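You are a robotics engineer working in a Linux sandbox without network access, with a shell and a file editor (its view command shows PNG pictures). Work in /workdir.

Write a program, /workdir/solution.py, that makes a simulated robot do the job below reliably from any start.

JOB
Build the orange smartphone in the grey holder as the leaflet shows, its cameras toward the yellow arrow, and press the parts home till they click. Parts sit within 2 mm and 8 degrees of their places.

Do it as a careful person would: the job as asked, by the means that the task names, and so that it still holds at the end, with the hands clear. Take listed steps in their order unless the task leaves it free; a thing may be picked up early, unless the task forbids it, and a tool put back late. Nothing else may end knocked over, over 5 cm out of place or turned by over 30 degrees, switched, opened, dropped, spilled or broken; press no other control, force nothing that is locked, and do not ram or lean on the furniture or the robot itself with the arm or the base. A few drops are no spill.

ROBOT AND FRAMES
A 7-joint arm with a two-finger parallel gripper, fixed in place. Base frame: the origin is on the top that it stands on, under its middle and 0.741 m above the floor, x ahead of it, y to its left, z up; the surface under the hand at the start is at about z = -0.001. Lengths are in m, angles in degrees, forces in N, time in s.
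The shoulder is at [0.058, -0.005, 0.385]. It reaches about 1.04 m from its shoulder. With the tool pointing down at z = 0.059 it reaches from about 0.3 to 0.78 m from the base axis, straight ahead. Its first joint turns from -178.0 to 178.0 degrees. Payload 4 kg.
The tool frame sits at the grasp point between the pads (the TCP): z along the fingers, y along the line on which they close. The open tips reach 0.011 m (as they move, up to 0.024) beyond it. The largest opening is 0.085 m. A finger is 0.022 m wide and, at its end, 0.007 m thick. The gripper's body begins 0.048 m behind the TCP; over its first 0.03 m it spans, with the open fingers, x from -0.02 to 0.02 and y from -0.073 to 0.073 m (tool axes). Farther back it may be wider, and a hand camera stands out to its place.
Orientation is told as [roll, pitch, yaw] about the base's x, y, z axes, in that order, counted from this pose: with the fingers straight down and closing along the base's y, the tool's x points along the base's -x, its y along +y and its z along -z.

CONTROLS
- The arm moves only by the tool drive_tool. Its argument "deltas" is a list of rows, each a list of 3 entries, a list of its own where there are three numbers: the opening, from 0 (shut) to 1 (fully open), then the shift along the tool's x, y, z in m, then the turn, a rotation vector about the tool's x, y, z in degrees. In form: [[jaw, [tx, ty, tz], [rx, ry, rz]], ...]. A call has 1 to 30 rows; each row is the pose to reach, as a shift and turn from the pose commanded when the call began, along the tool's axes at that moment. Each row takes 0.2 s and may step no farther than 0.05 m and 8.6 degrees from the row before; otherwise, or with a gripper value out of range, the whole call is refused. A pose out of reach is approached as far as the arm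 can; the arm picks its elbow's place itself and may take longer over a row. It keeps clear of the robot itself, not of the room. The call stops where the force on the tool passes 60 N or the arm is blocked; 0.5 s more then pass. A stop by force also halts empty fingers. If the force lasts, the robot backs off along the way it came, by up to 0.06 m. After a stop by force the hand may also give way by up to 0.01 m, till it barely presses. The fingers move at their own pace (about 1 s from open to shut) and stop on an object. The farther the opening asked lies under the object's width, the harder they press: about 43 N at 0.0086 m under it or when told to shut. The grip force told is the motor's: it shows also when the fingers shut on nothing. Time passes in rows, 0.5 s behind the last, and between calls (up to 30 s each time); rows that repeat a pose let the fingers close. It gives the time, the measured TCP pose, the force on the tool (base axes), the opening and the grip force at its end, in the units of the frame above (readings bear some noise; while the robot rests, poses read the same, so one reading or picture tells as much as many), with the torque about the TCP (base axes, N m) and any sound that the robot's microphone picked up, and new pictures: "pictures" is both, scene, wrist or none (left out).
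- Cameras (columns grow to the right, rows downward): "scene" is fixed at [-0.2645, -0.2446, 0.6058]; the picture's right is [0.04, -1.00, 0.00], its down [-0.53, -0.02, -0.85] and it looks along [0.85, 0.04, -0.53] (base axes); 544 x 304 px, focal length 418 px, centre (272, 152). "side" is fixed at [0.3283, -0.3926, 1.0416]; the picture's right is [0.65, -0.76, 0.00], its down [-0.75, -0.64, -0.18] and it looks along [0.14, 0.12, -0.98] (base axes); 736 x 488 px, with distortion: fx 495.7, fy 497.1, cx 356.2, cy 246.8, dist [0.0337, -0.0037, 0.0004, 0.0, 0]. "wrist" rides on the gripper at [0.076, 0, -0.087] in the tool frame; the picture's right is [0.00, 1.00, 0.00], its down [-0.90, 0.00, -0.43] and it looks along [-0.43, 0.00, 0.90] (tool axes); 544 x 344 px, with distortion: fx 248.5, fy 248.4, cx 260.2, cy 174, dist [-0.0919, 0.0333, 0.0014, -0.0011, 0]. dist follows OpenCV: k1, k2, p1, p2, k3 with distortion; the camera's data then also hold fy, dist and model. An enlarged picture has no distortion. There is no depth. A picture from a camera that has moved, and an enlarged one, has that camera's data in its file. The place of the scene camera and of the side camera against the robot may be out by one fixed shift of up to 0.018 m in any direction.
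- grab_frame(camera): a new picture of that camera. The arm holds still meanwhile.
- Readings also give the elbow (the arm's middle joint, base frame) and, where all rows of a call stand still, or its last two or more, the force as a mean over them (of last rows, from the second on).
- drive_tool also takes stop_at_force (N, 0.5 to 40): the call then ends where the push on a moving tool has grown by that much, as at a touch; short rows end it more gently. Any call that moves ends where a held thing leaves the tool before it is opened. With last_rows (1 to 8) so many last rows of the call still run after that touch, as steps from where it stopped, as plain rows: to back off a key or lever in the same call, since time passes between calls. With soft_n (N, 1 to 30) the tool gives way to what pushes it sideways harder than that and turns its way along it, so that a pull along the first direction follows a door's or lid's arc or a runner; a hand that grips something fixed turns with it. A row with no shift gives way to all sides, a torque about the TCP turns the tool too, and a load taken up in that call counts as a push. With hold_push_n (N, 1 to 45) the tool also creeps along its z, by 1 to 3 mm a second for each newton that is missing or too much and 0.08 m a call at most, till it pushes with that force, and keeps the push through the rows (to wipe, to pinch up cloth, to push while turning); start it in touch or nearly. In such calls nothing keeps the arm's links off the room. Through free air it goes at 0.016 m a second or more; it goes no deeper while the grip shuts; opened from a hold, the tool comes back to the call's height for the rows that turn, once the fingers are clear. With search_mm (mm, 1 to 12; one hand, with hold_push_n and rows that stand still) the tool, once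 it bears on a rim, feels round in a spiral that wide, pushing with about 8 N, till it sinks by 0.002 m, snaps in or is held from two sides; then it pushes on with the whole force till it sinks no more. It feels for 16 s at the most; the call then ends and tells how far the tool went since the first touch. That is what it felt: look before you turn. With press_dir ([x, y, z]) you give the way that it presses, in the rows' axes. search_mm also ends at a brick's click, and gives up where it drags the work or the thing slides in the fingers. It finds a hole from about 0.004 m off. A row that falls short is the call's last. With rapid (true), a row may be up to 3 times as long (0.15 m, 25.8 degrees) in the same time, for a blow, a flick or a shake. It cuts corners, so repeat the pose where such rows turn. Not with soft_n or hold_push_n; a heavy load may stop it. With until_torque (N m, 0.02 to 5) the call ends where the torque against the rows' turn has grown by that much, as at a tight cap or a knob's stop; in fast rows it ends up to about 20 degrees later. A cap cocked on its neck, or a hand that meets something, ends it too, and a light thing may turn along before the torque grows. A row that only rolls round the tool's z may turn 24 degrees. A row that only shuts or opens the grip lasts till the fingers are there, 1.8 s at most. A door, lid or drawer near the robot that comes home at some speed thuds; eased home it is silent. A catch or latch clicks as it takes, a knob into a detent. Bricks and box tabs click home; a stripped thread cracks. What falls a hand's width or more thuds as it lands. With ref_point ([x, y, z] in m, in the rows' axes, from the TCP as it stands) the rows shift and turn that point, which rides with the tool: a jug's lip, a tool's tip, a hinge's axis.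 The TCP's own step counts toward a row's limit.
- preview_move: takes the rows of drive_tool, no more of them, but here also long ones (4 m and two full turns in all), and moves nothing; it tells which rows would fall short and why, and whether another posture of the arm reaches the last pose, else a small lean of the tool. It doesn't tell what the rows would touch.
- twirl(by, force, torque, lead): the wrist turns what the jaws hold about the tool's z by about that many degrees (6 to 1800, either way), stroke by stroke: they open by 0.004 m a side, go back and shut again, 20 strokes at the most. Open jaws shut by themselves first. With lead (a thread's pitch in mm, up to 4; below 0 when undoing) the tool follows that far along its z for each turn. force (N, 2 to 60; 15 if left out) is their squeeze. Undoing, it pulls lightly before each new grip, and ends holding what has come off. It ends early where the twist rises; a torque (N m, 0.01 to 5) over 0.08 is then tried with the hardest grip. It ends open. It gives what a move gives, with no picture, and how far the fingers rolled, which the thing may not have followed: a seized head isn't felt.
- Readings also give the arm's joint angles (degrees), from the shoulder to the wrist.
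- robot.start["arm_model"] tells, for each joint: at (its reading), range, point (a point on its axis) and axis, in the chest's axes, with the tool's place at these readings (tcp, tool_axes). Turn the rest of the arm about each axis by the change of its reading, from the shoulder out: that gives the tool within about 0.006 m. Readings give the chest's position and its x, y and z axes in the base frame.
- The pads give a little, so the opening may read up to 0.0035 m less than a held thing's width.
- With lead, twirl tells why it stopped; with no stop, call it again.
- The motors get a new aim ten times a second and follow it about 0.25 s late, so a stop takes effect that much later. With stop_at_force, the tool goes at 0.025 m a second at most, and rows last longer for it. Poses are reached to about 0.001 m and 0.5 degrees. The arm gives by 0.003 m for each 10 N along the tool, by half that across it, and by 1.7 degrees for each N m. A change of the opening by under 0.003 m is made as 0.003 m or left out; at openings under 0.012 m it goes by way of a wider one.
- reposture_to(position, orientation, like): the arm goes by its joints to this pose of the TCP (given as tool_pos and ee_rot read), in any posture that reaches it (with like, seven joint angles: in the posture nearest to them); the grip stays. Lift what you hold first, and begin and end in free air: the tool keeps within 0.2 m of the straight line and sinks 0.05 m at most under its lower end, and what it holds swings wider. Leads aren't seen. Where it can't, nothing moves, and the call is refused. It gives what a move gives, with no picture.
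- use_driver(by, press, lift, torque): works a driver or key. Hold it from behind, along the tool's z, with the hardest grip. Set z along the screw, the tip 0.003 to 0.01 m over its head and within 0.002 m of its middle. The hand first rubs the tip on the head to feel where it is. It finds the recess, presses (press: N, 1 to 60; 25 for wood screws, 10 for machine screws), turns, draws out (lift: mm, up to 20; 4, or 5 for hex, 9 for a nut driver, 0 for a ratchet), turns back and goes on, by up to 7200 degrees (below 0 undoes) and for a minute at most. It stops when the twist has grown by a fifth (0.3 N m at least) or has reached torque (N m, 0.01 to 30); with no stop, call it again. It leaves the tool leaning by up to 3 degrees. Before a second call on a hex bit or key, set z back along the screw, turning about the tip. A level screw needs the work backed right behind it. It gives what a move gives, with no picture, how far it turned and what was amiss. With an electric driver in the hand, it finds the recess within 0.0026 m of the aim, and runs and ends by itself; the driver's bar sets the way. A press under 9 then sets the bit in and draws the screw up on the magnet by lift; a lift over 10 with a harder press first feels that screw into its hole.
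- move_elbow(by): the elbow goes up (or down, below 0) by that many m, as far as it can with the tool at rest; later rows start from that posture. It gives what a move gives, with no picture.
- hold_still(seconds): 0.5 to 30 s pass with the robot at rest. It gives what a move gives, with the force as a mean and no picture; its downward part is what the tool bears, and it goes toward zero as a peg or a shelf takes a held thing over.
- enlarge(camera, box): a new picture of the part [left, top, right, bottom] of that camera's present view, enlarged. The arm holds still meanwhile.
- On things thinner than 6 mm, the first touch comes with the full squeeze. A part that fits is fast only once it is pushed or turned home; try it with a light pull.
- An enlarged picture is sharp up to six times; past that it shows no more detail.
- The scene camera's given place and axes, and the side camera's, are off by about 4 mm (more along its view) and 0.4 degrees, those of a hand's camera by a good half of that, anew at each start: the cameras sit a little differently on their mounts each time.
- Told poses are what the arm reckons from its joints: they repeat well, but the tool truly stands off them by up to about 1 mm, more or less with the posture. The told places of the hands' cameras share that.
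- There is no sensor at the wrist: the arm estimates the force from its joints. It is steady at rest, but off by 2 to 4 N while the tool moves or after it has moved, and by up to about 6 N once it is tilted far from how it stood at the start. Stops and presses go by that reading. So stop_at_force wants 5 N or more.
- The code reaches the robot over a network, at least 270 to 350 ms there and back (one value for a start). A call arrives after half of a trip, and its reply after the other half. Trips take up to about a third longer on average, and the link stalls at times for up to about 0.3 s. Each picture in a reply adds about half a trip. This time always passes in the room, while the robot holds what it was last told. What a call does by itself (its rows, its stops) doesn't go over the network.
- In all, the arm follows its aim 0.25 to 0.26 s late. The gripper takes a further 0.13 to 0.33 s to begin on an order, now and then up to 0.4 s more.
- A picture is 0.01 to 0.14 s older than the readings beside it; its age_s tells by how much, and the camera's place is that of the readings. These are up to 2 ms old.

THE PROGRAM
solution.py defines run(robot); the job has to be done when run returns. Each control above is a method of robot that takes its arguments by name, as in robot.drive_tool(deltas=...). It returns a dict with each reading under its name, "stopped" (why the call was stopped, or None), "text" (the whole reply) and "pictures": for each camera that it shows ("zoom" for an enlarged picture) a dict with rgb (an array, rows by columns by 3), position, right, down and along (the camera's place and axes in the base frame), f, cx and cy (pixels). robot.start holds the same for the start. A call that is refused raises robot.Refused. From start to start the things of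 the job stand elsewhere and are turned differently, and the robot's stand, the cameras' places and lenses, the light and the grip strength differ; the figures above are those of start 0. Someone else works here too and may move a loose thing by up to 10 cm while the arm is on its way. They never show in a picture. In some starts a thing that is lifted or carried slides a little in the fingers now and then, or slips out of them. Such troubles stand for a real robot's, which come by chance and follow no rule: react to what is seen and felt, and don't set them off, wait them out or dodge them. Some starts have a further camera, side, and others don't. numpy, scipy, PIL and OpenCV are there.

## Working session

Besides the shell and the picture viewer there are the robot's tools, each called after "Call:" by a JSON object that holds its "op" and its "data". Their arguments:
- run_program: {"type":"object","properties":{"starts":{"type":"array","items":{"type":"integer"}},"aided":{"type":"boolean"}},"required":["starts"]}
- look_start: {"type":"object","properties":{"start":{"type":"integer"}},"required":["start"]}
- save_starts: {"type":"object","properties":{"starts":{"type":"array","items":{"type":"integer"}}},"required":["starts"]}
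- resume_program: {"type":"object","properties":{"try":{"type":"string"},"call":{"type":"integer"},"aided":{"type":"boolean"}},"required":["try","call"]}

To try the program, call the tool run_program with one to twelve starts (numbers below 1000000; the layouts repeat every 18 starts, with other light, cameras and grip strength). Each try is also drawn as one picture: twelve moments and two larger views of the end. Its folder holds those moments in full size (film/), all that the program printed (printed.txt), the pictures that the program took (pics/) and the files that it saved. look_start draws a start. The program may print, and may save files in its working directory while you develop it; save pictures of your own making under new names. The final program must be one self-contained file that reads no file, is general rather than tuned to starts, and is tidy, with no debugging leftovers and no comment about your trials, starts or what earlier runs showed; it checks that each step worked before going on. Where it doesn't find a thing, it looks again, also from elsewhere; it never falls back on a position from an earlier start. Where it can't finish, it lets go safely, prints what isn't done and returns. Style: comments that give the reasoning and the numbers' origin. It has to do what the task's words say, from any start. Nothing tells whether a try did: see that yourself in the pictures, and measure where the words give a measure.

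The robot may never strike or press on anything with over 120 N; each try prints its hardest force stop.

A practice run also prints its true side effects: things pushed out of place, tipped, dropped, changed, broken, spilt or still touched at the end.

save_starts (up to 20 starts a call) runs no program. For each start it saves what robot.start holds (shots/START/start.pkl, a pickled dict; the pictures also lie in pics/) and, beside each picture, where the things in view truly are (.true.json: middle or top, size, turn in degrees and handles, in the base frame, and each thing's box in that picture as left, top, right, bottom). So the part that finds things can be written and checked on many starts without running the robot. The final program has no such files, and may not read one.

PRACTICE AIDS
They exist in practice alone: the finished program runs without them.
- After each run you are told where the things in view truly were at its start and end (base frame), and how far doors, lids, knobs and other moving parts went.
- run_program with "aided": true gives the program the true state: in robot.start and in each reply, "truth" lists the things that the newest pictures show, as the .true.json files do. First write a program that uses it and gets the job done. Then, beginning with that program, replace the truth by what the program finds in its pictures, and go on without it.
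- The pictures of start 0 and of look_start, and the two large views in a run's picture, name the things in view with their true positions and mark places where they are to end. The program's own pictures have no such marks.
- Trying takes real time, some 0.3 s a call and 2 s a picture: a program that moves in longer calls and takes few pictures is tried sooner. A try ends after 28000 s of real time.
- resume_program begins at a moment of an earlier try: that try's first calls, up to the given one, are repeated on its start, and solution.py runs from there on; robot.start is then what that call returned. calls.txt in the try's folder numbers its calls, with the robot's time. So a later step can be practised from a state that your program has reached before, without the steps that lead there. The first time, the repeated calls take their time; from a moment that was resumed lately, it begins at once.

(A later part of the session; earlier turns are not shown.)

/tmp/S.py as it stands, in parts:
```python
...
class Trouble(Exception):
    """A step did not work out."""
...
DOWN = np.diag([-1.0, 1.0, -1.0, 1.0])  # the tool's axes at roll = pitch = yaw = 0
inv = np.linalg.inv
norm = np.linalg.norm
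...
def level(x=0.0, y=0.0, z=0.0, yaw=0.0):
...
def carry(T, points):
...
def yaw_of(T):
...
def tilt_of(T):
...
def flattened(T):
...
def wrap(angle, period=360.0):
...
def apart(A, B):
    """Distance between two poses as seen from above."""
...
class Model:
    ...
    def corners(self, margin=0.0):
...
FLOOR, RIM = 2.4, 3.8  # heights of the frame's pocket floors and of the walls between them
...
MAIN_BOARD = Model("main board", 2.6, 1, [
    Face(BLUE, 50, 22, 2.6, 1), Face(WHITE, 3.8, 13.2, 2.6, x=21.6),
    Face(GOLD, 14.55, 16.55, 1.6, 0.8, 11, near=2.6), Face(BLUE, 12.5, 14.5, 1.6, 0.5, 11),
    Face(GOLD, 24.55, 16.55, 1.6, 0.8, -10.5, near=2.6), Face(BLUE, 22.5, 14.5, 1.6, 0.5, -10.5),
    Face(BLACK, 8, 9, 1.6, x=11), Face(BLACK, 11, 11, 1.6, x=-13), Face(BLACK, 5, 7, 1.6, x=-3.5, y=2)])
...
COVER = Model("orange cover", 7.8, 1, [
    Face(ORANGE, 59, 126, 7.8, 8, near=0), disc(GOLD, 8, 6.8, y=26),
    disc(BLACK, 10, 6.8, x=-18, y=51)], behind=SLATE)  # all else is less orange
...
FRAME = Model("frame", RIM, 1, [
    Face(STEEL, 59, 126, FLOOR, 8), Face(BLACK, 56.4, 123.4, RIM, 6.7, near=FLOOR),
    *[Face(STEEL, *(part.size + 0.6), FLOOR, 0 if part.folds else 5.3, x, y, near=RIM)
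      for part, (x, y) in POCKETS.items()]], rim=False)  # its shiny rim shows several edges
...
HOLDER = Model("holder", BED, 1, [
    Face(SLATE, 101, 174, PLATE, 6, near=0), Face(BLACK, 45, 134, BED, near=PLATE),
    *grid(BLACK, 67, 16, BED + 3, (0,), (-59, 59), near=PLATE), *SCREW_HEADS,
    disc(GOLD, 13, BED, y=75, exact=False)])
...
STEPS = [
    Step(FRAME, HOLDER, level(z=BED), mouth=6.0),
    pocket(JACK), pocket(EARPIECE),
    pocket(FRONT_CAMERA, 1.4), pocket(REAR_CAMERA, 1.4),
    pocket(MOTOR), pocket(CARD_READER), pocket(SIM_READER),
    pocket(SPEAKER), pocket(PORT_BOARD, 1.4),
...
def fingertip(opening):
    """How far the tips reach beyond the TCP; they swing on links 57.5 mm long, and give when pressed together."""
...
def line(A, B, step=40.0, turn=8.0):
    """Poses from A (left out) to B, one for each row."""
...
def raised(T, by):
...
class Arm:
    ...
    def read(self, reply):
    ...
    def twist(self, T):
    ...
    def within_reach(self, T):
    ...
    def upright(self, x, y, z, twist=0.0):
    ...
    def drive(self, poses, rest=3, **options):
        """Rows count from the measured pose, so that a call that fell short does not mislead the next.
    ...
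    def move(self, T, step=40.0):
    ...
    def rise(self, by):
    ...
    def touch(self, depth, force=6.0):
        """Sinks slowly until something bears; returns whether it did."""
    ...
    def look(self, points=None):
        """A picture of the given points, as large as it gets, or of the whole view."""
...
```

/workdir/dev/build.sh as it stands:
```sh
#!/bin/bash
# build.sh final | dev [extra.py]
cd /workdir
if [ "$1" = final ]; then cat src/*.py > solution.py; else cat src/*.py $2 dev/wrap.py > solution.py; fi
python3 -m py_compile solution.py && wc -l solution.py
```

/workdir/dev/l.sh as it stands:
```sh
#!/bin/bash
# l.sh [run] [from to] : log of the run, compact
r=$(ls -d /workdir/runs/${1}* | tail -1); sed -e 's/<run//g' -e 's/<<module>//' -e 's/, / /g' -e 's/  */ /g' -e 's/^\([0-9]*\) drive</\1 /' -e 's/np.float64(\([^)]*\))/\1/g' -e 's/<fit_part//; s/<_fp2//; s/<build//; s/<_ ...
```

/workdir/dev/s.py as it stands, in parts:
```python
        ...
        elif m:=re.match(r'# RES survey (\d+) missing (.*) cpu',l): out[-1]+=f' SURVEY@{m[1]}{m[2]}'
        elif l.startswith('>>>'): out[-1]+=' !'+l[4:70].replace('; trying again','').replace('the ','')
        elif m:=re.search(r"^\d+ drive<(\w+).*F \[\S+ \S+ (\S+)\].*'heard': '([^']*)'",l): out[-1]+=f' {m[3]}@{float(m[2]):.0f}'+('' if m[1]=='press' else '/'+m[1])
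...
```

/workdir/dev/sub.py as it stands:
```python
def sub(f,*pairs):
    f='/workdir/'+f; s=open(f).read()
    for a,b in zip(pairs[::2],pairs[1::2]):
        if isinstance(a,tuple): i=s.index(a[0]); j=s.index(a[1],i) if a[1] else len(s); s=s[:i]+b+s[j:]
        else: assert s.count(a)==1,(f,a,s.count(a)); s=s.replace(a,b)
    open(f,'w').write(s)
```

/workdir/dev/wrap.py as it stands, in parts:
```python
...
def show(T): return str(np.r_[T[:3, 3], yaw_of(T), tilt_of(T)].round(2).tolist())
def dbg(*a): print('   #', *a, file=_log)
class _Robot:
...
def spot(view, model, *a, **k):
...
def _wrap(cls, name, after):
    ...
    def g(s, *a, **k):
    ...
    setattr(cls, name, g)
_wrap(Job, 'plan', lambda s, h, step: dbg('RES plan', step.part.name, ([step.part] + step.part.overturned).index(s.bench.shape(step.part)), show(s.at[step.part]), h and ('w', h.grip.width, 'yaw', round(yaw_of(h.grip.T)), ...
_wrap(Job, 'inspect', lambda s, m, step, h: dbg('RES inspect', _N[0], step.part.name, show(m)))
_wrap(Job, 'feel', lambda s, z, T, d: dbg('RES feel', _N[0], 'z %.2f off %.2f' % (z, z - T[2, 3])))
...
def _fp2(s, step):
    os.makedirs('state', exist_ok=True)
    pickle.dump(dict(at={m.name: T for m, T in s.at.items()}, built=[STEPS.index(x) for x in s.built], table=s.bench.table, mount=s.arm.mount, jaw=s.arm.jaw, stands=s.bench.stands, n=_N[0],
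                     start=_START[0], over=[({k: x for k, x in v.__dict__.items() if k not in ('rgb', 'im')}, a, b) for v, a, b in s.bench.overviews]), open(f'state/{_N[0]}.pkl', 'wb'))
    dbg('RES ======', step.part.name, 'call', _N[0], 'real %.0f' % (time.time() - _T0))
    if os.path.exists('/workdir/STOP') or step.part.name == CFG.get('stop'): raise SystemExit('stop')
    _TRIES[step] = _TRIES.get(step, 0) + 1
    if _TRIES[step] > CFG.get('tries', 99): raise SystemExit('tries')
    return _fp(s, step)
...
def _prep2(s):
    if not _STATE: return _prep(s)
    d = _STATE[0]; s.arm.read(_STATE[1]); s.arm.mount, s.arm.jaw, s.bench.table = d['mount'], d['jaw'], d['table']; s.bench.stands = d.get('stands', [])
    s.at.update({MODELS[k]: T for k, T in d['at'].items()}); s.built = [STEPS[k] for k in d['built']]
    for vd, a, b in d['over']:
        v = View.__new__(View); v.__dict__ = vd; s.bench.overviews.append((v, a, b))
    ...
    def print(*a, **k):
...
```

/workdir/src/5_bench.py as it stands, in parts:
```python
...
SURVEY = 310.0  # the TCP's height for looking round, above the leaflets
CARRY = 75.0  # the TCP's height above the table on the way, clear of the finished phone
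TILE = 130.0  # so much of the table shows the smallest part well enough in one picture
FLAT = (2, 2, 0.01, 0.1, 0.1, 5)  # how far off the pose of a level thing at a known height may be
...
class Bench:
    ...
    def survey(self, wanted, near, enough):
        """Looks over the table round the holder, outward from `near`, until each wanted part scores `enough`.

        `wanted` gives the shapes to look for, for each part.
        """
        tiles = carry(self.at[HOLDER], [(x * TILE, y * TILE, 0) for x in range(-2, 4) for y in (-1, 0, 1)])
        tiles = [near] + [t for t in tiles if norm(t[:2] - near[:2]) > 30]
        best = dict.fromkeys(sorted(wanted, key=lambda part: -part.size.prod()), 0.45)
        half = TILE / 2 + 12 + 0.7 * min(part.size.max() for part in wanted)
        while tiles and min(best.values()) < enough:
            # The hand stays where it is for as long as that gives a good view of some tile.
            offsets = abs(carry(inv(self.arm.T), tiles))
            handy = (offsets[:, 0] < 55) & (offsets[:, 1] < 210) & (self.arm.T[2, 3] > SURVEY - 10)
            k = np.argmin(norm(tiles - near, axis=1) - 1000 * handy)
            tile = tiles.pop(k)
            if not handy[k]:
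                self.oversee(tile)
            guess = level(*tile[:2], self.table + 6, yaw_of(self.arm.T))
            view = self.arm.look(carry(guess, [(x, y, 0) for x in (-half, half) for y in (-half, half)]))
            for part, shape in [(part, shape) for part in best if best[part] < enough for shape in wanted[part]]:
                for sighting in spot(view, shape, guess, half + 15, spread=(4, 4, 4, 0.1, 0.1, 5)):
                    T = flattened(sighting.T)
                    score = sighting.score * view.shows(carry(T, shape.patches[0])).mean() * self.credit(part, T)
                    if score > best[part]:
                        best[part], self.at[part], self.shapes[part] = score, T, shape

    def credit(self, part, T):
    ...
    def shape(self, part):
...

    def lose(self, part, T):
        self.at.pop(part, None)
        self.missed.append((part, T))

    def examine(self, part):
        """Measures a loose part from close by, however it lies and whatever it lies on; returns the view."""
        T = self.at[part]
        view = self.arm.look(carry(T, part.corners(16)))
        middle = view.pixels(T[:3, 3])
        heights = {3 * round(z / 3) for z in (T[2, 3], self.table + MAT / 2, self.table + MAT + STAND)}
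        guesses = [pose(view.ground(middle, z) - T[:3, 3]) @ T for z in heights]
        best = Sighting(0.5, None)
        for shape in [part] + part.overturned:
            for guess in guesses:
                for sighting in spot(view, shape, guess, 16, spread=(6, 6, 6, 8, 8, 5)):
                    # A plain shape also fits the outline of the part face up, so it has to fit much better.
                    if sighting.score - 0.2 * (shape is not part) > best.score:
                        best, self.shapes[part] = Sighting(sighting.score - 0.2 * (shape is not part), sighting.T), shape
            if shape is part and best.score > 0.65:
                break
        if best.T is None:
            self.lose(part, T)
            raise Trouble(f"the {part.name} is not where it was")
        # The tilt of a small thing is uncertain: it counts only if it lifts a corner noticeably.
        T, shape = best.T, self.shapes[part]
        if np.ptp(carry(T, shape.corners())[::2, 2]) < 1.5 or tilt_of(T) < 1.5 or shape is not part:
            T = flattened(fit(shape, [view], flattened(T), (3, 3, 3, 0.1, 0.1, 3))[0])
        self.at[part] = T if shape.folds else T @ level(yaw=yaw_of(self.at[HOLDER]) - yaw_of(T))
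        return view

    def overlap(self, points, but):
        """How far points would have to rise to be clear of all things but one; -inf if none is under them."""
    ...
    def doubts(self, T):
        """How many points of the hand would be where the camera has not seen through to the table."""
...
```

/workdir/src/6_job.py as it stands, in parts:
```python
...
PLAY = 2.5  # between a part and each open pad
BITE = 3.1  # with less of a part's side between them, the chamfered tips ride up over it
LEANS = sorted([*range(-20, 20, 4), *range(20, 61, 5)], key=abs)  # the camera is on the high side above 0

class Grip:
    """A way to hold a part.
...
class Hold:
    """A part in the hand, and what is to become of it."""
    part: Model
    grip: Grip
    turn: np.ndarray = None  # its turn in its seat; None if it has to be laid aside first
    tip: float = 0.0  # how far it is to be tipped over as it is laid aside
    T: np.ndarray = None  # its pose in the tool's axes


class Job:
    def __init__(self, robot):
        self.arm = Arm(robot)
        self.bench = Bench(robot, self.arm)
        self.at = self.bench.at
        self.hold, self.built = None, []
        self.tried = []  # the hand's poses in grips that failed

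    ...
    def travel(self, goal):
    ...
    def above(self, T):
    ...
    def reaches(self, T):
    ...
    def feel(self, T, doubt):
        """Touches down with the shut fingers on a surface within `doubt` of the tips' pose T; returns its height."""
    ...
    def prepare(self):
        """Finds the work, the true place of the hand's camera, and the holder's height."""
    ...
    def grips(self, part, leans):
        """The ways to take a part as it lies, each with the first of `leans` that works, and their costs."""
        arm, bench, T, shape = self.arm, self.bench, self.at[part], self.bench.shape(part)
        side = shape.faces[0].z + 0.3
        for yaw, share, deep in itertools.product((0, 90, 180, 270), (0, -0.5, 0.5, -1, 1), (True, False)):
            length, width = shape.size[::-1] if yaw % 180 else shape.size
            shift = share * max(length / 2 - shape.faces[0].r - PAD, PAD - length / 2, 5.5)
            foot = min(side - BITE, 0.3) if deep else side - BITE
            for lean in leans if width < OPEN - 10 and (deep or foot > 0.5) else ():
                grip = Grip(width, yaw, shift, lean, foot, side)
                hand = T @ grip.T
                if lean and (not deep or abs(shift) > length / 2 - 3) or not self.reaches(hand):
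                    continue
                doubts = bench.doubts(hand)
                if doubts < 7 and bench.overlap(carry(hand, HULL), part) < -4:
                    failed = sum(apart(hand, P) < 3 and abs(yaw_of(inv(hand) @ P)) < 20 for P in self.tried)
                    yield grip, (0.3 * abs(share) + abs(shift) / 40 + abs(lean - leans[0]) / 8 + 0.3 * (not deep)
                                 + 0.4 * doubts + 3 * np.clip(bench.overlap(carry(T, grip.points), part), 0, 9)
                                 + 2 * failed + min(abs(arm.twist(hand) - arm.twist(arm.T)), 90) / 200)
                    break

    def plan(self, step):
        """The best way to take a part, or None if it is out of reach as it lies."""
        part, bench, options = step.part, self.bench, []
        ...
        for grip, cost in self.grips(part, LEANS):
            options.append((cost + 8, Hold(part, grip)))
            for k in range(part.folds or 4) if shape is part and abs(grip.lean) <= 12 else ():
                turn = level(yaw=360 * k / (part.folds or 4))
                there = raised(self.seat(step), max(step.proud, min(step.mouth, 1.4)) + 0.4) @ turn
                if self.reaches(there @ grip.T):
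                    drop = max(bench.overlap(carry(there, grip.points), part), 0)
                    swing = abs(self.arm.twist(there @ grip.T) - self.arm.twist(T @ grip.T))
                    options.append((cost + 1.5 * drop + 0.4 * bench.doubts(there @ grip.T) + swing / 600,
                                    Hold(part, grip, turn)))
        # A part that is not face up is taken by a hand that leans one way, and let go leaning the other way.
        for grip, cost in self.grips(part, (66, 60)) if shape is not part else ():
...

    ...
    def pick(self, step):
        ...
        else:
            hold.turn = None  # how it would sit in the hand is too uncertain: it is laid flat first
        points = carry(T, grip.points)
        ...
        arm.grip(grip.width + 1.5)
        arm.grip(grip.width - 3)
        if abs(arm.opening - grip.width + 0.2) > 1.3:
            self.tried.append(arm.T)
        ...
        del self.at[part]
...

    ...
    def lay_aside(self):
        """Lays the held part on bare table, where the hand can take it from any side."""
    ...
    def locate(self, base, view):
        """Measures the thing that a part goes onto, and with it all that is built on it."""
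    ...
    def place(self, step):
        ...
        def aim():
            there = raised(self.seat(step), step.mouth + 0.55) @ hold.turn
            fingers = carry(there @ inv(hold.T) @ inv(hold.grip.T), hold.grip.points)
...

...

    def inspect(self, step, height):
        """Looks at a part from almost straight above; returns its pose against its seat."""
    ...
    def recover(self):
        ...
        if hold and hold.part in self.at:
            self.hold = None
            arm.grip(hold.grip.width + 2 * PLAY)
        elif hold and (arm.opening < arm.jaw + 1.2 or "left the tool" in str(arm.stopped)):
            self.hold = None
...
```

```bash
cd /workdir
cat > /tmp/e.py <<'E'
exec(open('dev/sub.py').read())
sub('src/5_bench.py',
'CARRY = 75.0','CARRY = 72.0',
'''        self.at[part] = T if shape.folds else T @ level(yaw=yaw_of(self.at[HOLDER]) - yaw_of(T))
        return view
''','''        self.note(part, shape, T)
        return view
''',
'''                        best[part], self.at[part], self.shapes[part] = score, T, shape
''','''                        best[part] = score
                        self.note(part, shape, T)
''',
'''    def lose(self, part, T):''','''    def note(self, part, shape, T):
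        """The kit is laid out the way round that it goes in, so of like turns the one nearest to the holder's is taken."""
        askew = yaw_of(T) - yaw_of(self.at[HOLDER])
        self.at[part] = T @ level(yaw=(wrap(askew, 360 / shape.folds) if shape.folds else 0) - askew)
        self.shapes[part] = shape

    def lose(self, part, T):''')
sub('src/6_job.py',
"BITE = 3.1  # with less of a part's side between them, the chamfered tips ride up over it\n",
"""BITE = 4.2  # with less of a part's side between them, the chamfered tips tend to ride up over it
SQUEEZE = 9.0  # an opening so far under a part's width gives the full grip
""",
"    turn: np.ndarray = None  # its turn in its seat; None if it has to be laid aside first\n",
"    direct: bool = False  # whether it can go straight to its seat, or has to be laid aside first\n",
"""        self.hold, self.built = None, []
""","""        self.hold = None
        self.built, self.clicked = [], []  # the steps that are done, and those of them that a catch holds
""",
"""            foot = min(side - BITE, 0.3) if deep else side - BITE
""","""            foot = np.clip(side - BITE, -1.7, 0.3 if deep else side)
""",
("            for k in range(part.folds or 4) if shape","        # A part that is not face up"),
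'''            there = raised(self.seat(step), max(step.proud, min(step.mouth, 1.4)) + 0.4)
            if shape is part and abs(grip.lean) <= 12 and self.reaches(there @ grip.T):
                drop = max(bench.overlap(carry(there, grip.points), part), 0)
                swing = abs(self.arm.twist(there @ grip.T) - self.arm.twist(T @ grip.T))
                options.append((cost + 1.5 * drop + 0.4 * bench.doubts(there @ grip.T) + swing / 600,
                                Hold(part, grip, direct=True)))
''',
"options.append((cost + 8, Hold(part, grip)))","options.append((cost + 12, Hold(part, grip)))",
"hold.turn = None  # how","hold.direct = False  # how",
'''        arm.grip(grip.width - 3)
        if abs(arm.opening - grip.width + 0.2) > 1.3:''','''        arm.grip(grip.width - SQUEEZE)
        if abs(arm.opening - grip.width + 0.6) > 1.6:''',
"there = raised(self.seat(step), step.mouth + 0.55) @ hold.turn","there = raised(self.seat(step), step.mouth + 0.55)",
("    def inspect(self, step, height):",None),
'''    def look_down_on(self, thing, T):
        """A picture from almost straight above; the larger the thing, the farther up and aside the fingers go."""
        arm, size = self.arm, thing.size.max()
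        arm.jaw = 0
        over = level(*T[:2, 3], self.bench.table + CARRY + 0.55 * max(size - 25, 0), yaw_of(arm.T)) @ DOWN
        if tilt_of(arm.T) > 15 or abs(arm.twist(over)) > 165 or apart(arm.T, over) > 150:
            over = arm.upright(*over[:3, 3], np.clip(arm.twist(arm.T), -120, 120))
        self.travel(arm.within_reach(over @ level(-45)))
        return arm.look(carry(T, thing.corners(max(20 - size / 8, 5))))

    def inspect(self, step):
        """Measures a part near its seat; returns how far its middle, and its worst corner, are from their places."""
        part, seat = step.part, self.seat(step)
        view = self.look_down_on(part, seat)
        sightings = spot(view, part, raised(seat, max(step.proud, 0.5)), 10, 25, FLAT)
        if not sightings or sightings[0].score < 0.45:
            self.at[part] = seat
            self.bench.examine(part)
            raise Trouble(f"the {part.name} does not lie flat at its seat")
        self.bench.note(part, part, flattened(sightings[0].T))
        if part is not COVER:
            self.locate(step.base, view)
        miss = inv(self.seat(step)) @ self.at[part]
        return norm(miss[:2, 3]), abs(carry(miss, part.corners()) - part.corners())[:, :2].max()

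    def put_finger_on(self, part, T):
        """Touches the middle of a part that lies at about T; returns how much higher it truly lies."""
        arm, top = self.arm, FLOOR if part is FRAME else part.height
        grips = [Grip(0, yaw, shift, 0, top) for yaw in (0, 90, 180, 270) for shift in (0, -3.5, 3.5, -7, 7)]
        grip = min(grips, key=lambda g: (
            100 * (not self.reaches(T @ g.T)) + 5 * max(self.bench.overlap(carry(T, g.points), part) + 1.9, 0)
            + abs(g.shift) / 20 + abs(arm.twist(T @ g.T) - arm.twist(arm.T)) / 200))
        return self.feel(raised(T @ grip.T @ DOWN, -fingertip(0)), 3) - T[2, 3] - top

    def nudge(self, step, wiggle):
        """Drags a part to its seat under a fingertip, which bears on it with about 4 N more than a touch."""
        arm, T = self.arm, self.at[step.part]
        self.put_finger_on(step.part, T)
        seat, start = self.seat(step), raised(arm.T, -1.5)
        end = raised(seat, T[2, 3] - seat[2, 3]) @ inv(T) @ start
        circle = [level(0.9 * np.cos(t), 0.9 * np.sin(t)) @ end for t in np.repeat(np.linspace(0, 2 * np.pi, 7), 2)]
        arm.drive([start, start] + line(start, end, 0.7, 2)[:22] + [end], rest=1)
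        if wiggle:
            arm.drive(circle + [end])
        arm.rise(12)

    def press(self, step):
        """Presses a part home with the shut fingers; returns whether it lay all the way down."""
        arm, part, seat, clicks = self.arm, step.part, self.seat(step), self.arm.clicks
        proud = self.put_finger_on(part, raised(seat, 1.4)) + 1.4
        start = arm.T
        if part is FRAME and abs(proud) < 1:
            self.at[FRAME][2, 3] = seat[2, 3] + proud
        for _ in range(13):
            # A catch needs up to 45 N. A part that has dropped in is only made sure of.
            if arm.clicks > clicks or arm.force[2] > (49 if step.proud else 12):
                break
            # The joints give so that the tips drift sideways as they press; each step takes that back.
            drift = start[:2, 3] - arm.T[:2, 3] + arm.force[:2] / 8
            arm.drive([level(*drift, -3 if arm.force[2] < 40 else -2) @ arm.T], rest=1)
        arm.rise(arm.force[2] / 1.75 + 8)
        return proud < 0.6

    def seat_part(self, step):
        """Gets a part that lies at its seat home."""
        arm, clicks, play = self.arm, self.arm.clicks, 1.0 * (step.part is FRAME)
        for k in range(5):
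            middle, corner = self.inspect(step)
            if arm.clicks == clicks and middle < 0.8 + play and corner < 1.0 + play and self.press(step):
                break
            if arm.clicks > clicks:
                break
            self.nudge(step, wiggle=k > 0 or middle < 0.8)
        else:
            raise Trouble(f"the {step.part.name} does not go home as it lies")
        self.built.append(step)
        if arm.clicks > clicks:
            self.clicked.append(step)

    def audit(self):
        """Parts without a catch may have been knocked out of their pockets; those are no longer counted as built."""
        view = self.look_down_on(FRAME, self.at[FRAME])
        for step in self.built[1:]:
            part, seat = step.part, self.seat(step)
            if step in self.clicked or self.bench.overlap(carry(seat, [(0, 0, part.height)]), part) > 0:
                continue
            if not any(s.score > 0.45 and apart(s.T, seat) < 1.2 for s in spot(view, part, seat, 3, 6, FLAT)):
                self.built.remove(step)
                self.seat_part(step)

    def fit_part(self, step):
        self.pick(step)
        if not self.hold.direct:
            self.lay_aside()
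            return
        self.place(step)
        self.seat_part(step)
        if step.base in (FRAME, MAIN_BOARD) and step.part is not COVER:
            self.audit()

    def recover(self):
        """Gets the hand empty and clear after a step that went wrong."""
        arm, hold = self.arm, self.hold
        if hold and hold.part in self.at:
            self.hold = None
            arm.grip(hold.grip.width + 2 * PLAY)
        elif hold and (arm.opening < hold.grip.width - 3 or "left the tool" in str(arm.stopped)):
            self.hold = None
            self.bench.lose(hold.part, arm.T @ hold.T)
        arm.move(arm.within_reach(self.above(arm.T)))
        if self.hold:
            self.lay_aside()

    def build(self):
        tries = dict.fromkeys(STEPS, 0)
        while len(self.built) < len(STEPS):
            step = next(step for step in STEPS if step not in self.built)
            tries[step] += 1
            if tries[step] > 14:
                raise Trouble(f"the {step.part.name} does not go in")
            try:
                if self.hold or self.arm.stopped:
                    self.recover()
                self.fit_part(step)
            except Trouble as trouble:
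                print(f"{trouble}; trying again")


def run(robot):
    job = Job(robot)
    job.prepare()
    job.build()
    job.arm.move(job.arm.within_reach(raised(job.arm.T, 120)))
''')
sub('dev/wrap.py',
"""'turn', (f'tip{h.tip}' if h.tip else None) if h.turn is None else round(yaw_of(h.turn)),""","""'turn', 0 if h.direct else (f'tip{h.tip}' if h.tip else None),""",
"""lambda s, m, step, h: dbg('RES inspect', _N[0], step.part.name, show(m)))""","""lambda s, m, step: dbg('RES inspect', _N[0], step.part.name, show(inv(s.seat(step)) @ s.at[step.part])))
_wrap(Job, 'nudge', lambda s, m, step: dbg('RES nudge', _N[0]))""",
"built=[STEPS.index(x) for x in s.built],","built=[STEPS.index(x) for x in s.built], clicked=[STEPS.index(x) for x in s.clicked],",
"s.built = [STEPS[k] for k in d['built']]","s.built = [STEPS[k] for k in d['built']]; s.clicked = [STEPS[k] for k in d['clicked']]")
sub('dev/s.py',"        elif l.startswith('>>>')","        elif l.startswith('# RES nudge'): out[-1]+=' NUDGE'\n        elif l.startswith('>>>')")
E
python3 /tmp/e.py; echo '{"tries":5,"only":["frame","wide","cover"]}' > dev/cfg.json; dev/build.sh dev; grep -h "grip<" runs/028_start3/log.txt | grep "<run" | head -30 | sed 's/.* o /o /' | tr '\n' ';'; grep -h "TEST" runs/027*/log.txt runs/028*/log.txt | cut -c1-70 | awk '{print}' | grep FAIL | head -20
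```

```text
1422 solution.py
o 42.0 0.0   ;o 40.0 20.7   ;o 40.0 42.0   ;o 43.6 0.0   ;o 41.6 0.0   ;o 40.0 16.6   ;o 40.0 42.3   ;o 43.6 0.1   ;o 41.6 0.0   ;o 40.0 17.0   ;o 40.0 15.9   ;o 44.0 0.0   ;o 25.2 0.1   ;o 24.0 16.4   ;o 24.0 42.2   ;o 60.0 0.1   ;o 52.0 0.2   ;o 50.0 17.0   ;o 50.0 42.7   ;o 54.4 0.0   ;o 51.2 0.0   ;o 50.0 21.5   ;o 50.0 42.7   ;o 54.4 0.0   ;o 51.2 0.0   ;o 50.0 16.5   ;o 50.0 16.7   ;o 54.8 0.0   ;o 29.6 0.1   ;o 28.0 16.5   ;   # TEST memory card reader 3.1 3 FAIL -1 the arm stopped in row 6: t
   # TEST sim reader 3.1 3 FAIL 0 the arm stopped in row 12: the held 
   # TEST charging port board 3.1 3 FAIL 1 the arm stopped in row 6: t
   # TEST frame 3.1 3 FAIL 3 the arm stopped in row 28: the held thing
   # TEST frame 4.6 3 FAIL 0 the arm stopped in row 10: the held thing
   # TEST large shield 3.1 9 FAIL 0 the arm stopped in row 7: the held
   # TEST sim reader 4.0 3 FAIL 0 the arm stopped in row 29: the held 
   # TEST memory card reader 3.1 9 FAIL 0 the arm stopped in row 19: t
   # TEST frame 3.1 9 FAIL 0 the arm stopped in row 7: the held thing 
   # TEST battery 4.0 3 FAIL 0 the arm stopped in row 12: the held thi
   # TEST main board 3.1 9 FAIL -1 the arm stopped in row 9: the held 
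   # TEST charging port board 3.1 9 FAIL 3 the arm stopped in row 24: 
   # TEST frame 3.1 9 FAIL -1 the arm stopped in row 6: the held thing
```

```bash
cd /workdir && sed -i 's/abs(arm.opening - grip.width + 0.6) > 1.6/abs(arm.opening - grip.width + 0.3) > 1.4/' src/6_job.py && dev/build.sh dev
```

```text
1422 solution.py
```

Call:
{"op": "run_program", "data": {"starts": [0,1,2,4,8,16]}}

```text
start 0: the program ran to its end; ended at 397 s after 200 calls; force stops 0; side effects: none; picture: runs/029_start0/film.png
truly, at the start (base frame, m): small phone frame middle [0.416, -0.206, 0.012], turned -24.0 degrees; phone earpiece middle [0.461, -0.029, 0.012], turned -24.0 degrees; headphone jack middle [0.379, 0.008, 0.012], turned -24.0 degrees; sim reader middle [0.37, -0.125, 0.012], turned -24.0 degrees; memory card reader middle [0.328, -0.107, 0.012], turned -24.0 degrees; phone loudspeaker middle [0.58, -0.348, 0.012], turned -55.0 degrees; rear camera middle [0.503, -0.047, 0.013], turned -24.0 degrees; front camera middle [0.419, -0.01, 0.012], turned -24.0 degrees; small main board middle [0.462, -0.095, 0.011], turned -24.0 degrees; large shield middle [0.398, -0.067, 0.011], turned -24.0 degrees; small shield middle [0.353, -0.046, 0.011], turned -24.0 degrees; charging port board middle [0.293, -0.206, 0.012], turned -24.0 degrees; small phone battery middle [0.522, -0.396, 0.012], turned -55.0 degrees; wide board bracket middle [0.625, -0.423, 0.003], turned -17.0 degrees; narrow antenna bracket middle [0.716, -0.28, 0.009], turned -55.0 degrees; orange phone cover middle [0.81, -0.44, 0.003], turned 105.0 degrees
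truly, at the end (base frame, m): small phone frame middle [0.592, -0.196, 0.025], turned -50.0 degrees; phone earpiece middle [0.461, -0.029, 0.012], turned -24.0 degrees; headphone jack middle [0.379, 0.008, 0.012], turned -24.0 degrees; sim reader middle [0.37, -0.125, 0.012], turned -24.0 degrees; memory card reader middle [0.328, -0.107, 0.012], turned -24.0 degrees; phone loudspeaker middle [0.58, -0.348, 0.012], turned -55.0 degrees; rear camera middle [0.503, -0.047, 0.013], turned -24.0 degrees; front camera middle [0.419, -0.01, 0.012], turned -24.0 degrees; small main board middle [0.462, -0.095, 0.011], turned -24.0 degrees; large shield middle [0.398, -0.067, 0.011], turned -24.0 degrees; small shield middle [0.353, -0.046, 0.011], turned -24.0 degrees; charging port board middle [0.293, -0.206, 0.012], turned -24.0 degrees; small phone battery middle [0.522, -0.396, 0.012], turned -55.0 degrees; wide board bracket middle [0.616, -0.176, 0.029], turned -50.0 degrees; narrow antenna bracket middle [0.716, -0.28, 0.009], turned -55.0 degrees; orange phone cover middle [0.592, -0.196, 0.029], turned -50.0 degrees
calls 200 real 307 cpu 15

start 1: the program ran to its end; ended at 157 s after 93 calls; force stops 0; side effects: none; picture: runs/029_start1/film.png
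truly, at the start (base frame, m): small phone frame middle [0.408, -0.133, 0.007], turned -44.0 degrees; phone earpiece middle [0.511, 0.018, 0.007], turned -44.0 degrees; headphone jack middle [0.446, 0.08, 0.007], turned -44.0 degrees; sim reader middle [0.392, -0.042, 0.007], turned -44.0 degrees; memory card reader middle [0.359, -0.01, 0.007], turned -44.0 degrees; vibration motor middle [0.354, -0.082, 0.007], turned -44.0 degrees; phone loudspeaker middle [0.5, -0.406, 0.007], turned -60.0 degrees; rear camera middle [0.544, -0.014, 0.007], turned -44.0 degrees; front camera middle [0.478, 0.049, 0.007], turned -44.0 degrees; small main board middle [0.489, -0.045, 0.006], turned -44.0 degrees; large shield middle [0.439, 0.003, 0.006], turned -44.0 degrees; small shield middle [0.403, 0.038, 0.006], turned -44.0 degrees; charging port board middle [0.292, -0.092, 0.007], turned -44.0 degrees; small phone battery middle [0.439, -0.45, 0.007], turned -60.0 degrees; wide board bracket middle [0.411, -0.304, -0.004], turned 153.0 degrees; narrow antenna bracket middle [0.641, -0.35, 0.004], turned -60.0 degrees
truly, at the end (base frame, m): small phone frame middle [0.408, -0.133, 0.007], turned -44.0 degrees; phone earpiece middle [0.511, 0.018, 0.007], turned -44.0 degrees; headphone jack middle [0.446, 0.08, 0.007], turned -44.0 degrees; sim reader middle [0.392, -0.042, 0.007], turned -44.0 degrees; memory card reader middle [0.359, -0.01, 0.007], turned -44.0 degrees; vibration motor middle [0.354, -0.082, 0.007], turned -44.0 degrees; phone loudspeaker middle [0.5, -0.406, 0.007], turned -60.0 degrees; rear camera middle [0.544, -0.014, 0.007], turned -44.0 degrees; front camera middle [0.478, 0.049, 0.007], turned -44.0 degrees; small main board middle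 [0.489, -0.045, 0.006], turned -44.0 degrees; large shield middle [0.439, 0.003, 0.006], turned -44.0 degrees; small shield middle [0.403, 0.038, 0.006], turned -44.0 degrees; charging port board middle [0.292, -0.092, 0.007], turned -44.0 degrees; small phone battery middle [0.439, -0.45, 0.007], turned -60.0 degrees; wide board bracket middle [0.411, -0.304, -0.004], turned 153.0 degrees; narrow antenna bracket middle [0.641, -0.35, 0.004], turned -60.0 degrees
the arm stopped in row 6: the held thing left the tool; the commanded pose is now the measured one; trying again
the frame is out of reach; trying again
the frame is out of reach; trying again
the frame is out of reach; trying again
the frame is out of reach; trying again
it('tries')
                                            ^^^^^^^^^^^^^^^^^^^^^^^^^
SystemExit: tries

calls 93 real 130 cpu 18

start 2: the program ran to its end; ended at 466 s after 228 calls; force stops 0; side effects: none; picture: runs/029_start2/film.png
truly, at the start (base frame, m): small phone frame middle [0.473, 0.1, 0.004], turned 3.0 degrees; phone earpiece middle [0.434, 0.278, 0.004], turned 3.0 degrees; headphone jack middle [0.344, 0.273, 0.005], turned 3.0 degrees; sim reader middle [0.397, 0.151, 0.004], turned 3.0 degrees; memory card reader middle [0.351, 0.148, 0.004], turned 3.0 degrees; vibration motor middle [0.399, 0.096, 0.004], turned 3.0 degrees; phone loudspeaker middle [0.706, 0.151, 0.005], turned -16.0 degrees; rear camera middle [0.48, 0.28, 0.005], turned 3.0 degrees; front camera middle [0.388, 0.275, 0.005], turned 3.0 degrees; small main board middle [0.465, 0.219, 0.004], turned 3.0 degrees; large shield middle [0.395, 0.216, 0.004], turned 3.0 degrees; small shield middle [0.345, 0.213, 0.004],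 turned 3.0 degrees; charging port board middle [0.364, 0.044, 0.005], turned 3.0 degrees; small phone battery middle [0.692, 0.077, 0.005], turned -16.0 degrees; wide board bracket middle [0.686, 0.257, 0.001], turned 145.0 degrees; narrow antenna bracket middle [0.768, 0.289, 0.002], turned -16.0 degrees
truly, at the end (base frame, m): small phone frame middle [0.606, 0.19, 0.017], turned -11.0 degrees; phone earpiece middle [0.434, 0.278, 0.004], turned 3.0 degrees; headphone jack middle [0.344, 0.273, 0.005], turned 3.0 degrees; sim reader middle [0.397, 0.151, 0.004], turned 3.0 degrees; memory card reader middle [0.351, 0.148, 0.004], turned 3.0 degrees; vibration motor middle [0.399, 0.096, 0.004], turned 3.0 degrees; phone loudspeaker middle [0.706, 0.151, 0.005], turned -16.0 degrees; rear camera middle [0.48, 0.28, 0.005], turned 3.0 degrees; front camera middle [0.388, 0.275, 0.005], turned 3.0 degrees; small main board middle [0.465, 0.219, 0.004], turned 3.0 degrees; large shield middle [0.395, 0.216, 0.004], turned 3.0 degrees; small shield middle [0.345, 0.213, 0.004], turned 3.0 degrees; charging port board middle [0.364, 0.044, 0.005], turned 3.0 degrees; small phone battery middle [0.692, 0.077, 0.005], turned -16.0 degrees; wide board bracket middle [0.612, 0.221, 0.022], turned 169.0 degrees; narrow antenna bracket middle [0.768, 0.289, 0.002], turned -16.0 degrees
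the fingers missed the orange cover; trying again
the orange cover is not where it was; trying again
calls 228 real 348 cpu 17

start 4: the program ran to its end; ended at 290 s after 151 calls; force stops 0; side effects: ph cover is still touched; picture: runs/029_start4/film.png
truly, at the start (base frame, m): small phone frame middle [0.199, -0.34, 0.006], turned -63.0 degrees; phone earpiece middle [0.346, -0.231, 0.006], turned -63.0 degrees; headphone jack middle [0.305, -0.151, 0.006], turned -63.0 degrees; sim reader middle [0.215, -0.249, 0.006], turned -63.0 degrees; memory card reader middle [0.194, -0.208, 0.006], turned -63.0 degrees; vibration motor middle [0.166, -0.274, 0.006], turned -63.0 degrees; phone loudspeaker middle [0.303, -0.548, 0.006], turned -85.0 degrees; rear camera middle [0.367, -0.272, 0.007], turned -63.0 degrees; front camera middle [0.325, -0.19, 0.006], turned -63.0 degrees; small main board middle [0.305, -0.283, 0.006], turned -63.0 degrees; large shield middle [0.273, -0.221, 0.006], turned -63.0 degrees; small shield middle [0.251, -0.176, 0.006], turned -63.0 degrees; charging port board middle [0.104, -0.263, 0.006], turned -63.0 degrees; small phone battery middle [0.229, -0.561, 0.007], turned -85.0 degrees; wide board bracket middle [0.248, -0.462, 0.001], turned 64.0 degrees; narrow antenna bracket middle [0.454, -0.556, 0.003], turned -85.0 degrees
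truly, at the end (base frame, m): small phone frame middle [0.341, -0.428, 0.019], turned -83.0 degrees; phone earpiece middle [0.346, -0.231, 0.006], turned -63.0 degrees; headphone jack middle [0.305, -0.151, 0.006], turned -63.0 degrees; sim reader middle [0.215, -0.249, 0.006], turned -63.0 degrees; memory card reader middle [0.194, -0.208, 0.006], turned -63.0 degrees; vibration motor middle [0.166, -0.274, 0.006], turned -63.0 degrees; phone loudspeaker middle [0.303, -0.548, 0.006], turned -85.0 degrees; rear camera middle [0.367, -0.272, 0.007], turned -63.0 degrees; front camera middle [0.325, -0.19, 0.006], turned -63.0 degrees; small main board middle [0.305, -0.283, 0.006], turned -63.0 degrees; large shield middle [0.273, -0.221, 0.006], turned -63.0 degrees; small shield middle [0.25, -0.176, 0.006], turned -63.0 degrees; charging port board middle [0.104, -0.263, 0.006], turned -63.0 degrees; small phone battery middle [0.229, -0.561, 0.007], turned -85.0 degrees; wide board bracket middle [0.372, -0.424, 0.024], turned 97.0 degrees; narrow antenna bracket middle [0.454, -0.556, 0.003], turned -85.0 degrees
there is no room to lay the orange cover down; trying again
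there is no room to lay the orange cover down; trying again
there is no room to lay the orange cover down; trying again
there is no room to lay the orange cover down; trying again
there is no room to lay the orange cover down; trying again
there is no room to lay the orange cover down; trying again
there is no room to lay the orange cover down; trying again
there is no room to lay the orange cover down; trying again
there is no room to lay the orange cover down; trying again
there is no room to lay the orange cover down; trying again
there is no room to lay the orange cover down; trying again
there is no room to lay the orange cover down; trying again
there is no room to lay the orange cover down; trying again
there is no room to lay the orange cover down; trying again
Trouble(f"the {step.part.name} does not go in")
<run_path>.Trouble: the orange cover does not go in

calls 151 real 241 cpu 16

start 8: the program ran to its end; ended at 380 s after 187 calls; force stops 0; side effects: none; picture: runs/029_start8/film.png
truly, at the start (base frame, m): small phone frame middle [0.406, 0.128, 0.006], turned -6.0 degrees; phone earpiece middle [0.397, 0.31, 0.006], turned -6.0 degrees; headphone jack middle [0.307, 0.32, 0.007], turned -6.0 degrees; sim reader middle [0.339, 0.191, 0.006], turned -6.0 degrees; memory card reader middle [0.293, 0.196, 0.006], turned -6.0 degrees; vibration motor middle [0.333, 0.136, 0.006], turned -6.0 degrees; phone loudspeaker middle [0.71, 0.199, 0.007], turned 12.0 degrees; rear camera middle [0.442, 0.305, 0.007], turned -6.0 degrees; front camera middle [0.351, 0.315, 0.006], turned -6.0 degrees; small main board middle [0.418, 0.247, 0.006], turned -6.0 degrees; large shield middle [0.348, 0.255, 0.006], turned -6.0 degrees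; small shield middle [0.298, 0.261, 0.006], turned -6.0 degrees; charging port board middle [0.289, 0.091, 0.007], turned -6.0 degrees; small phone battery middle [0.732, 0.127, 0.007], turned 12.0 degrees; wide board bracket middle [0.506, 0.365, -0.004], turned -110.0 degrees; narrow antenna bracket middle [0.701, 0.351, 0.004], turned 12.0 degrees
truly, at the end (base frame, m): small phone frame middle [0.575, 0.285, 0.019], turned 3.0 degrees; phone earpiece middle [0.397, 0.31, 0.006], turned -6.0 degrees; headphone jack middle [0.307, 0.32, 0.007], turned -6.0 degrees; sim reader middle [0.339, 0.191, 0.006], turned -6.0 degrees; memory card reader middle [0.293, 0.196, 0.006], turned -6.0 degrees; vibration motor middle [0.333, 0.136, 0.006], turned -6.0 degrees; phone loudspeaker middle [0.71, 0.199, 0.007], turned 12.0 degrees; rear camera middle [0.442, 0.305, 0.007], turned -6.0 degrees; front camera middle [0.351, 0.315, 0.006], turned -6.0 degrees; small main board middle [0.418, 0.247, 0.006], turned -6.0 degrees; large shield middle [0.348, 0.255, 0.006], turned -6.0 degrees; small shield middle [0.298, 0.261, 0.006], turned -6.0 degrees; charging port board middle [0.289, 0.091, 0.007], turned -6.0 degrees; small phone battery middle [0.732, 0.127, 0.007], turned 12.0 degrees; wide board bracket middle [0.573, 0.317, 0.024], turned -177.0 degrees; narrow antenna bracket middle [0.701, 0.351, 0.004], turned 12.0 degrees
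the fingers missed the orange cover; trying again
the orange cover is not where it was; trying again
calls 187 real 296 cpu 15

start 16: the program ran to its end; ended at 528 s after 292 calls; force stops 0; side effects: none; picture: runs/029_start16/film.png
truly, at the start (base frame, m): small phone frame middle [0.444, 0.192, 0.006], turned 10.0 degrees; phone earpiece middle [0.384, 0.365, 0.006], turned 10.0 degrees; headphone jack middle [0.296, 0.349, 0.006], turned 10.0 degrees; sim reader middle [0.362, 0.234, 0.006], turned 10.0 degrees; memory card reader middle [0.317, 0.226, 0.006], turned 10.0 degrees; vibration motor middle [0.371, 0.18, 0.006], turned 10.0 degrees; phone loudspeaker middle [0.696, 0.191, 0.006], turned -1.0 degrees; rear camera middle [0.43, 0.372, 0.007], turned 10.0 degrees; front camera middle [0.339, 0.357, 0.006], turned 10.0 degrees; small main board middle [0.422, 0.31, 0.006], turned 10.0 degrees; large shield middle [0.353, 0.298, 0.006], turned 10.0 degrees; small shield middle [0.304, 0.29, 0.006], turned 10.0 degrees; charging port board middle [0.342, 0.124, 0.006], turned 10.0 degrees; small phone battery middle [0.702, 0.116, 0.007], turned -1.0 degrees; wide board bracket middle [0.918, 0.349, -0.004], turned 29.0 degrees; narrow antenna bracket middle [0.721, 0.341, 0.003], turned -1.0 degrees
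truly, at the end (base frame, m): small phone frame middle [0.59, 0.264, 0.019], turned -2.0 degrees; phone earpiece middle [0.384, 0.365, 0.006], turned 10.0 degrees; headphone jack middle [0.296, 0.349, 0.006], turned 10.0 degrees; sim reader middle [0.362, 0.234, 0.006], turned 10.0 degrees; memory card reader middle [0.317, 0.226, 0.006], turned 10.0 degrees; vibration motor middle [0.371, 0.18, 0.006], turned 10.0 degrees; phone loudspeaker middle [0.696, 0.191, 0.006], turned -1.0 degrees; rear camera middle [0.43, 0.372, 0.007], turned 10.0 degrees; front camera middle [0.339, 0.357, 0.006], turned 10.0 degrees; small main board middle [0.422, 0.31, 0.006], turned 10.0 degrees; large shield middle [0.353, 0.298, 0.006], turned 10.0 degrees; small shield middle [0.304, 0.29, 0.006], turned 10.0 degrees; charging port board middle [0.342, 0.124, 0.006], turned 10.0 degrees; small phone battery middle [0.702, 0.116, 0.007], turned -1.0 degrees; wide board bracket middle [0.591, 0.296, 0.023], turned -2.0 degrees; narrow antenna bracket middle [0.721, 0.341, 0.003], turned -1.0 degrees
the orange cover is not where it was; trying again
the orange cover is not where it was; trying again
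the orange cover is not where it was; trying again
the orange cover is not where it was; trying again
the orange cover is not where it was; trying again
it('tries')
                                            ^^^^^^^^^^^^^^^^^^^^^^^^^
SystemExit: tries

calls 292 real 429 cpu 43
```

```bash
cd /workdir && python3 dev/s.py 029 | cut -c1-200; dev/l.sh 029_start1 58 80 | cut -c1-170
```

```text
029_start0 SURVEY@41[] z0.3 z2.4
53 frame: (y90) [.7 .3 0] z-1.6
87 wide brac: (y180 s8)
107 wide brac: (y180) [.0 .1 -0] z-0.2 snap@23
137 orange co: (y90 s44 L45 aside)
153 orange co: (y90) [.8 .0 0] z0.2 NUDGE [-.4 .0 0] z0.0 snap@17 !calls 200 real 307 cpu 15
029_start1 SURVEY@26[] z0.6 z-4.7
38 frame: (y-90) !arm stopped in row 6: held thing left tool; comman
47 frame: SURVEY@93[] !frame is out of reach
93 frame: !frame is out of reach
93 frame: !frame is out of reach
93 frame: !frame is out of reach
93 frame: !it('tries') !calls 93 real 130 cpu 18
029_start16 SURVEY@41[] z2.0 z-2.4
53 frame: (y-90) [.9 -.2 -0] z-1.7
95 wide brac: (y180 L45 aside d1)
109 wide brac: (y180) [.3 .2 0] z-0.0 snap@24
150 orange co: !orange cover is not where it was
152 orange co: SURVEY@155[] !orange cover is not where it was
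157 orange co: SURVEY@198[] !orange cover is not where it was
203 orange co: SURVEY@244[] !orange cover is not where it was
246 orange co: SURVEY@290[] !orange cover is not where it was
292 orange co: !it('tries') !calls 292 real 429 cpu 43
029_start2 SURVEY@42[] z-1.5 z-0.0
54 frame: (y-90) [.2 .0 -0] z-1.1
88 wide brac: (y0 s8)
101 wide brac: (y0) [.4 -.0 0] z-0.6 snap@20
143 orange co: (y-90 s44 L30 aside d1) !fingers missed orange cover
156 orange co: (y-90 s22 L40 aside d1) !orange cover is not where it was
158 orange co: SURVEY@161[] (y-90 s44 L45 aside)
180 orange co: (y90 d2) [.0 -.1 0] z-0.3 snap@47 !calls 228 real 348 cpu 17
029_start4 SURVEY@25[] z-0.5 z-5.6
37 frame: (y90) [-.3 -1.0 0] z-1.4
68 wide brac: (y90)
83 wide brac: (y90) [-.0 .0 -0] z-0.2 snap@20
119 orange co: (y90 s44 L25 aside) !there is no room to lay orange cover down !there is no room to lay orange cover down !there is no room to lay orange cover down !there is no room to lay orange cove
029_start8 SURVEY@46[] z-1.5 z2.3
58 frame: (y-90) [.3 .3 0] z-1.3
94 wide brac: (y-90) [.1 .2 0] z-0.6 snap@20
121 orange co: (y90 s22 L45 aside d1) !fingers missed orange cover
131 orange co: (y90 s44 L40 aside d1) !orange cover is not where it was
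133 orange co: SURVEY@136[] (y90 L40 aside)
155 orange co: (y90) [.5 -.3 0] z-0.0 snap@26 !calls 187 real 296 cpu 15
58 jog<settle<pick 6 t 102.8 [445.0 192.5 22.1] [0.0 -0.1 -80.2] F [1.1 0.5 0.7] o 64.3 0.0 
59 jog<settle<pick 8 t 105.3 [445.8 192.8 21.9] [0.0 -0.1 -80.2] F [1.5 0.4 -0.2] o 64.3 0.1 
60 jog<settle<pick 6 t 107.4 [446.0 192.9 21.9] [0.0 -0.1 -80.2] F [1.2 0.0 0.7] o 64.3 0.0 
61 grip<pick 1 t 109.0 [446.0 192.9 21.9] [0.0 -0.1 -80.2] F [1.1 0.1 0.6] o 60.4 0.1 
62 grip<pick 1 t 110.7 [446.0 192.9 22.2] [0.0 -0.1 -80.2] F [1.3 0.1 1.0] o 58.8 38.4 
63 pick 9 t 113.3 [446.1 192.5 66.1] [0.0 -0.1 -80.2] F [0.6 1.0 -0.3] o 58.8 39.3 
64 follow<travel<travel 11 t 116.4 [592.0 263.8 66.7] [0.2 0.2 -92.6] F [1.1 1.0 0.4] o 58.8 39.2 [31 60 9 74 -11 46 69] 
65 follow<move<travel 4 t 118.1 [591.5 263.3 48.8] [-0.4 -0.2 -92.1] F [0.7 0.1 0.0] o 58.8 38.7 [31 62 9 73 -11 46 69] 
66 look<place {box: [26 26 499 325]}
 # spot frame 66 [(0.69 [591.68 263.76 31.74 -2.1 0.23])] 0.0s
 # RES hold 66 [0.28 0.52 0.3 ] [-0.02 -0.38 0. ] o 58.8
 # fit locate holder [66] [591.14 264.06 -5.64 -2.37 0.04] d [-0.26 -0.15 -0. ] [0.04 0. 0.14] share 0.46
67 jog<place 9 t 121.3 [591.3 264.2 42.1] [-0.4 -0.2 -92.5] F [1.5 0.3 0.0] o 58.8 38.9 
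68 jog<settle<place 9 t 124.1 [590.9 263.4 42.5] [-0.4 -0.2 -92.5] F [1.4 -0.1 0.4] o 58.8 39.0 
69 jog<settle<place 6 t 126.2 [590.8 263.3 42.1] [-0.4 -0.2 -92.5] F [0.7 0.2 0.4] o 58.8 39.4 
70 look<place {box: [17 25 507 335]}
 # spot frame 70 [(0.7 [590.93 263.74 25.03 -2.5 0.2])] 0.0s
 # RES hold 70 [0.23 0.51 0.29] [-0. -0.38 -0. ] o 58.8
 # fit locate holder [70] [591.58 265.05 -5.63 -2.49 0.04] d [0.39 1.01 0. ] [-0.04 -0. -0.12] share 0.48
71 jog<place 9 t 129.4 [591.3 264.8 41.5] [-0.4 -0.2 -92.5] F [-0.2 0.6 0.2] o 58.8 38.7 
72 jog<settle<place 6 t 131.7 [591.3 264.8 41.9] [-0.4 -0.2 -92.5] F [-0.3 0.8 -0.2] o 58.8 39.5 
73 look<place {box: [18 27 506 336]}
 # spot frame 73 [(0.73 [591.45 265.22 24.83 -2.5 0.29])] 0.0s
 # RES hold 73 [0.25 0.49 0.29] [-0.09 -0.43 -0. ] o 58.8
 # fit locate holder [73] [591.51 264.89 -5.63 -2.52 0.04] d [-0.06 -0.16 0. ] [-0.04 -0.01 -0.03] share 0.50
74 jog<place 9 t 134.9 [590.9 264.5 41.8] [-0.4 -0.2 -92.5] F [2.1 1.2 1.8] o 58.8 39.0 
75 jog<settle<place 9 t 137.6 [591.6 264.7 41.8] [-0.4 -0.2 -92.5] F [1.2 0.2 0.5] o 58.8 39.1 
76 look<place {box: [17 28 505 336]}
 # spot frame 76 [(0.71 [591.77 265.14 24.73 -2.51 0.3])] 0.0s
 # RES hold 76 [0.27 0.51 0.28] [-0.08 -0.49 -0.01] o 58.8
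 # fit locate holder [76] [591.43 264.9 -5.63 -2.51 0.05] d [-0.08 0.01 0. ] [-0.05 -0.01 0.01] share 0.53
77 jog<place 9 t 140.9 [591.2 264.3 42.1] [-0.3 0.1 -92.4] F [0.2 -0.5 0.7] o 58.8 38.9 
78 look<place {box: [17 26 507 336]}
 # spot frame 78 [(0.71 [591.37 264.87 25.02 -2.41 0.16])] 0.0s
 # RES hold 78 [0.23 0.54 0.27] [-0.05 -0.45 -0.01] o 58.8
 # fit locate holder [78] [591.65 265.27 -5.63 -2.37 0.04] d [0.21 0.38 0. ] [-0.04 0. 0.15] share 0.20
79 jog<place 9 t 144.1 [591.4 265.2 42.0] [-0.3 0.1 -92.4] F [1.3 -1.1 0.7] o 58.8 38.9 
80 jog<settle<place 9 t 146.8 [591.8 264.7 42.4] [-0.3 0.1 -92.4] F [-0.1 -1.2 0.0] o 58.8 38.7 
```

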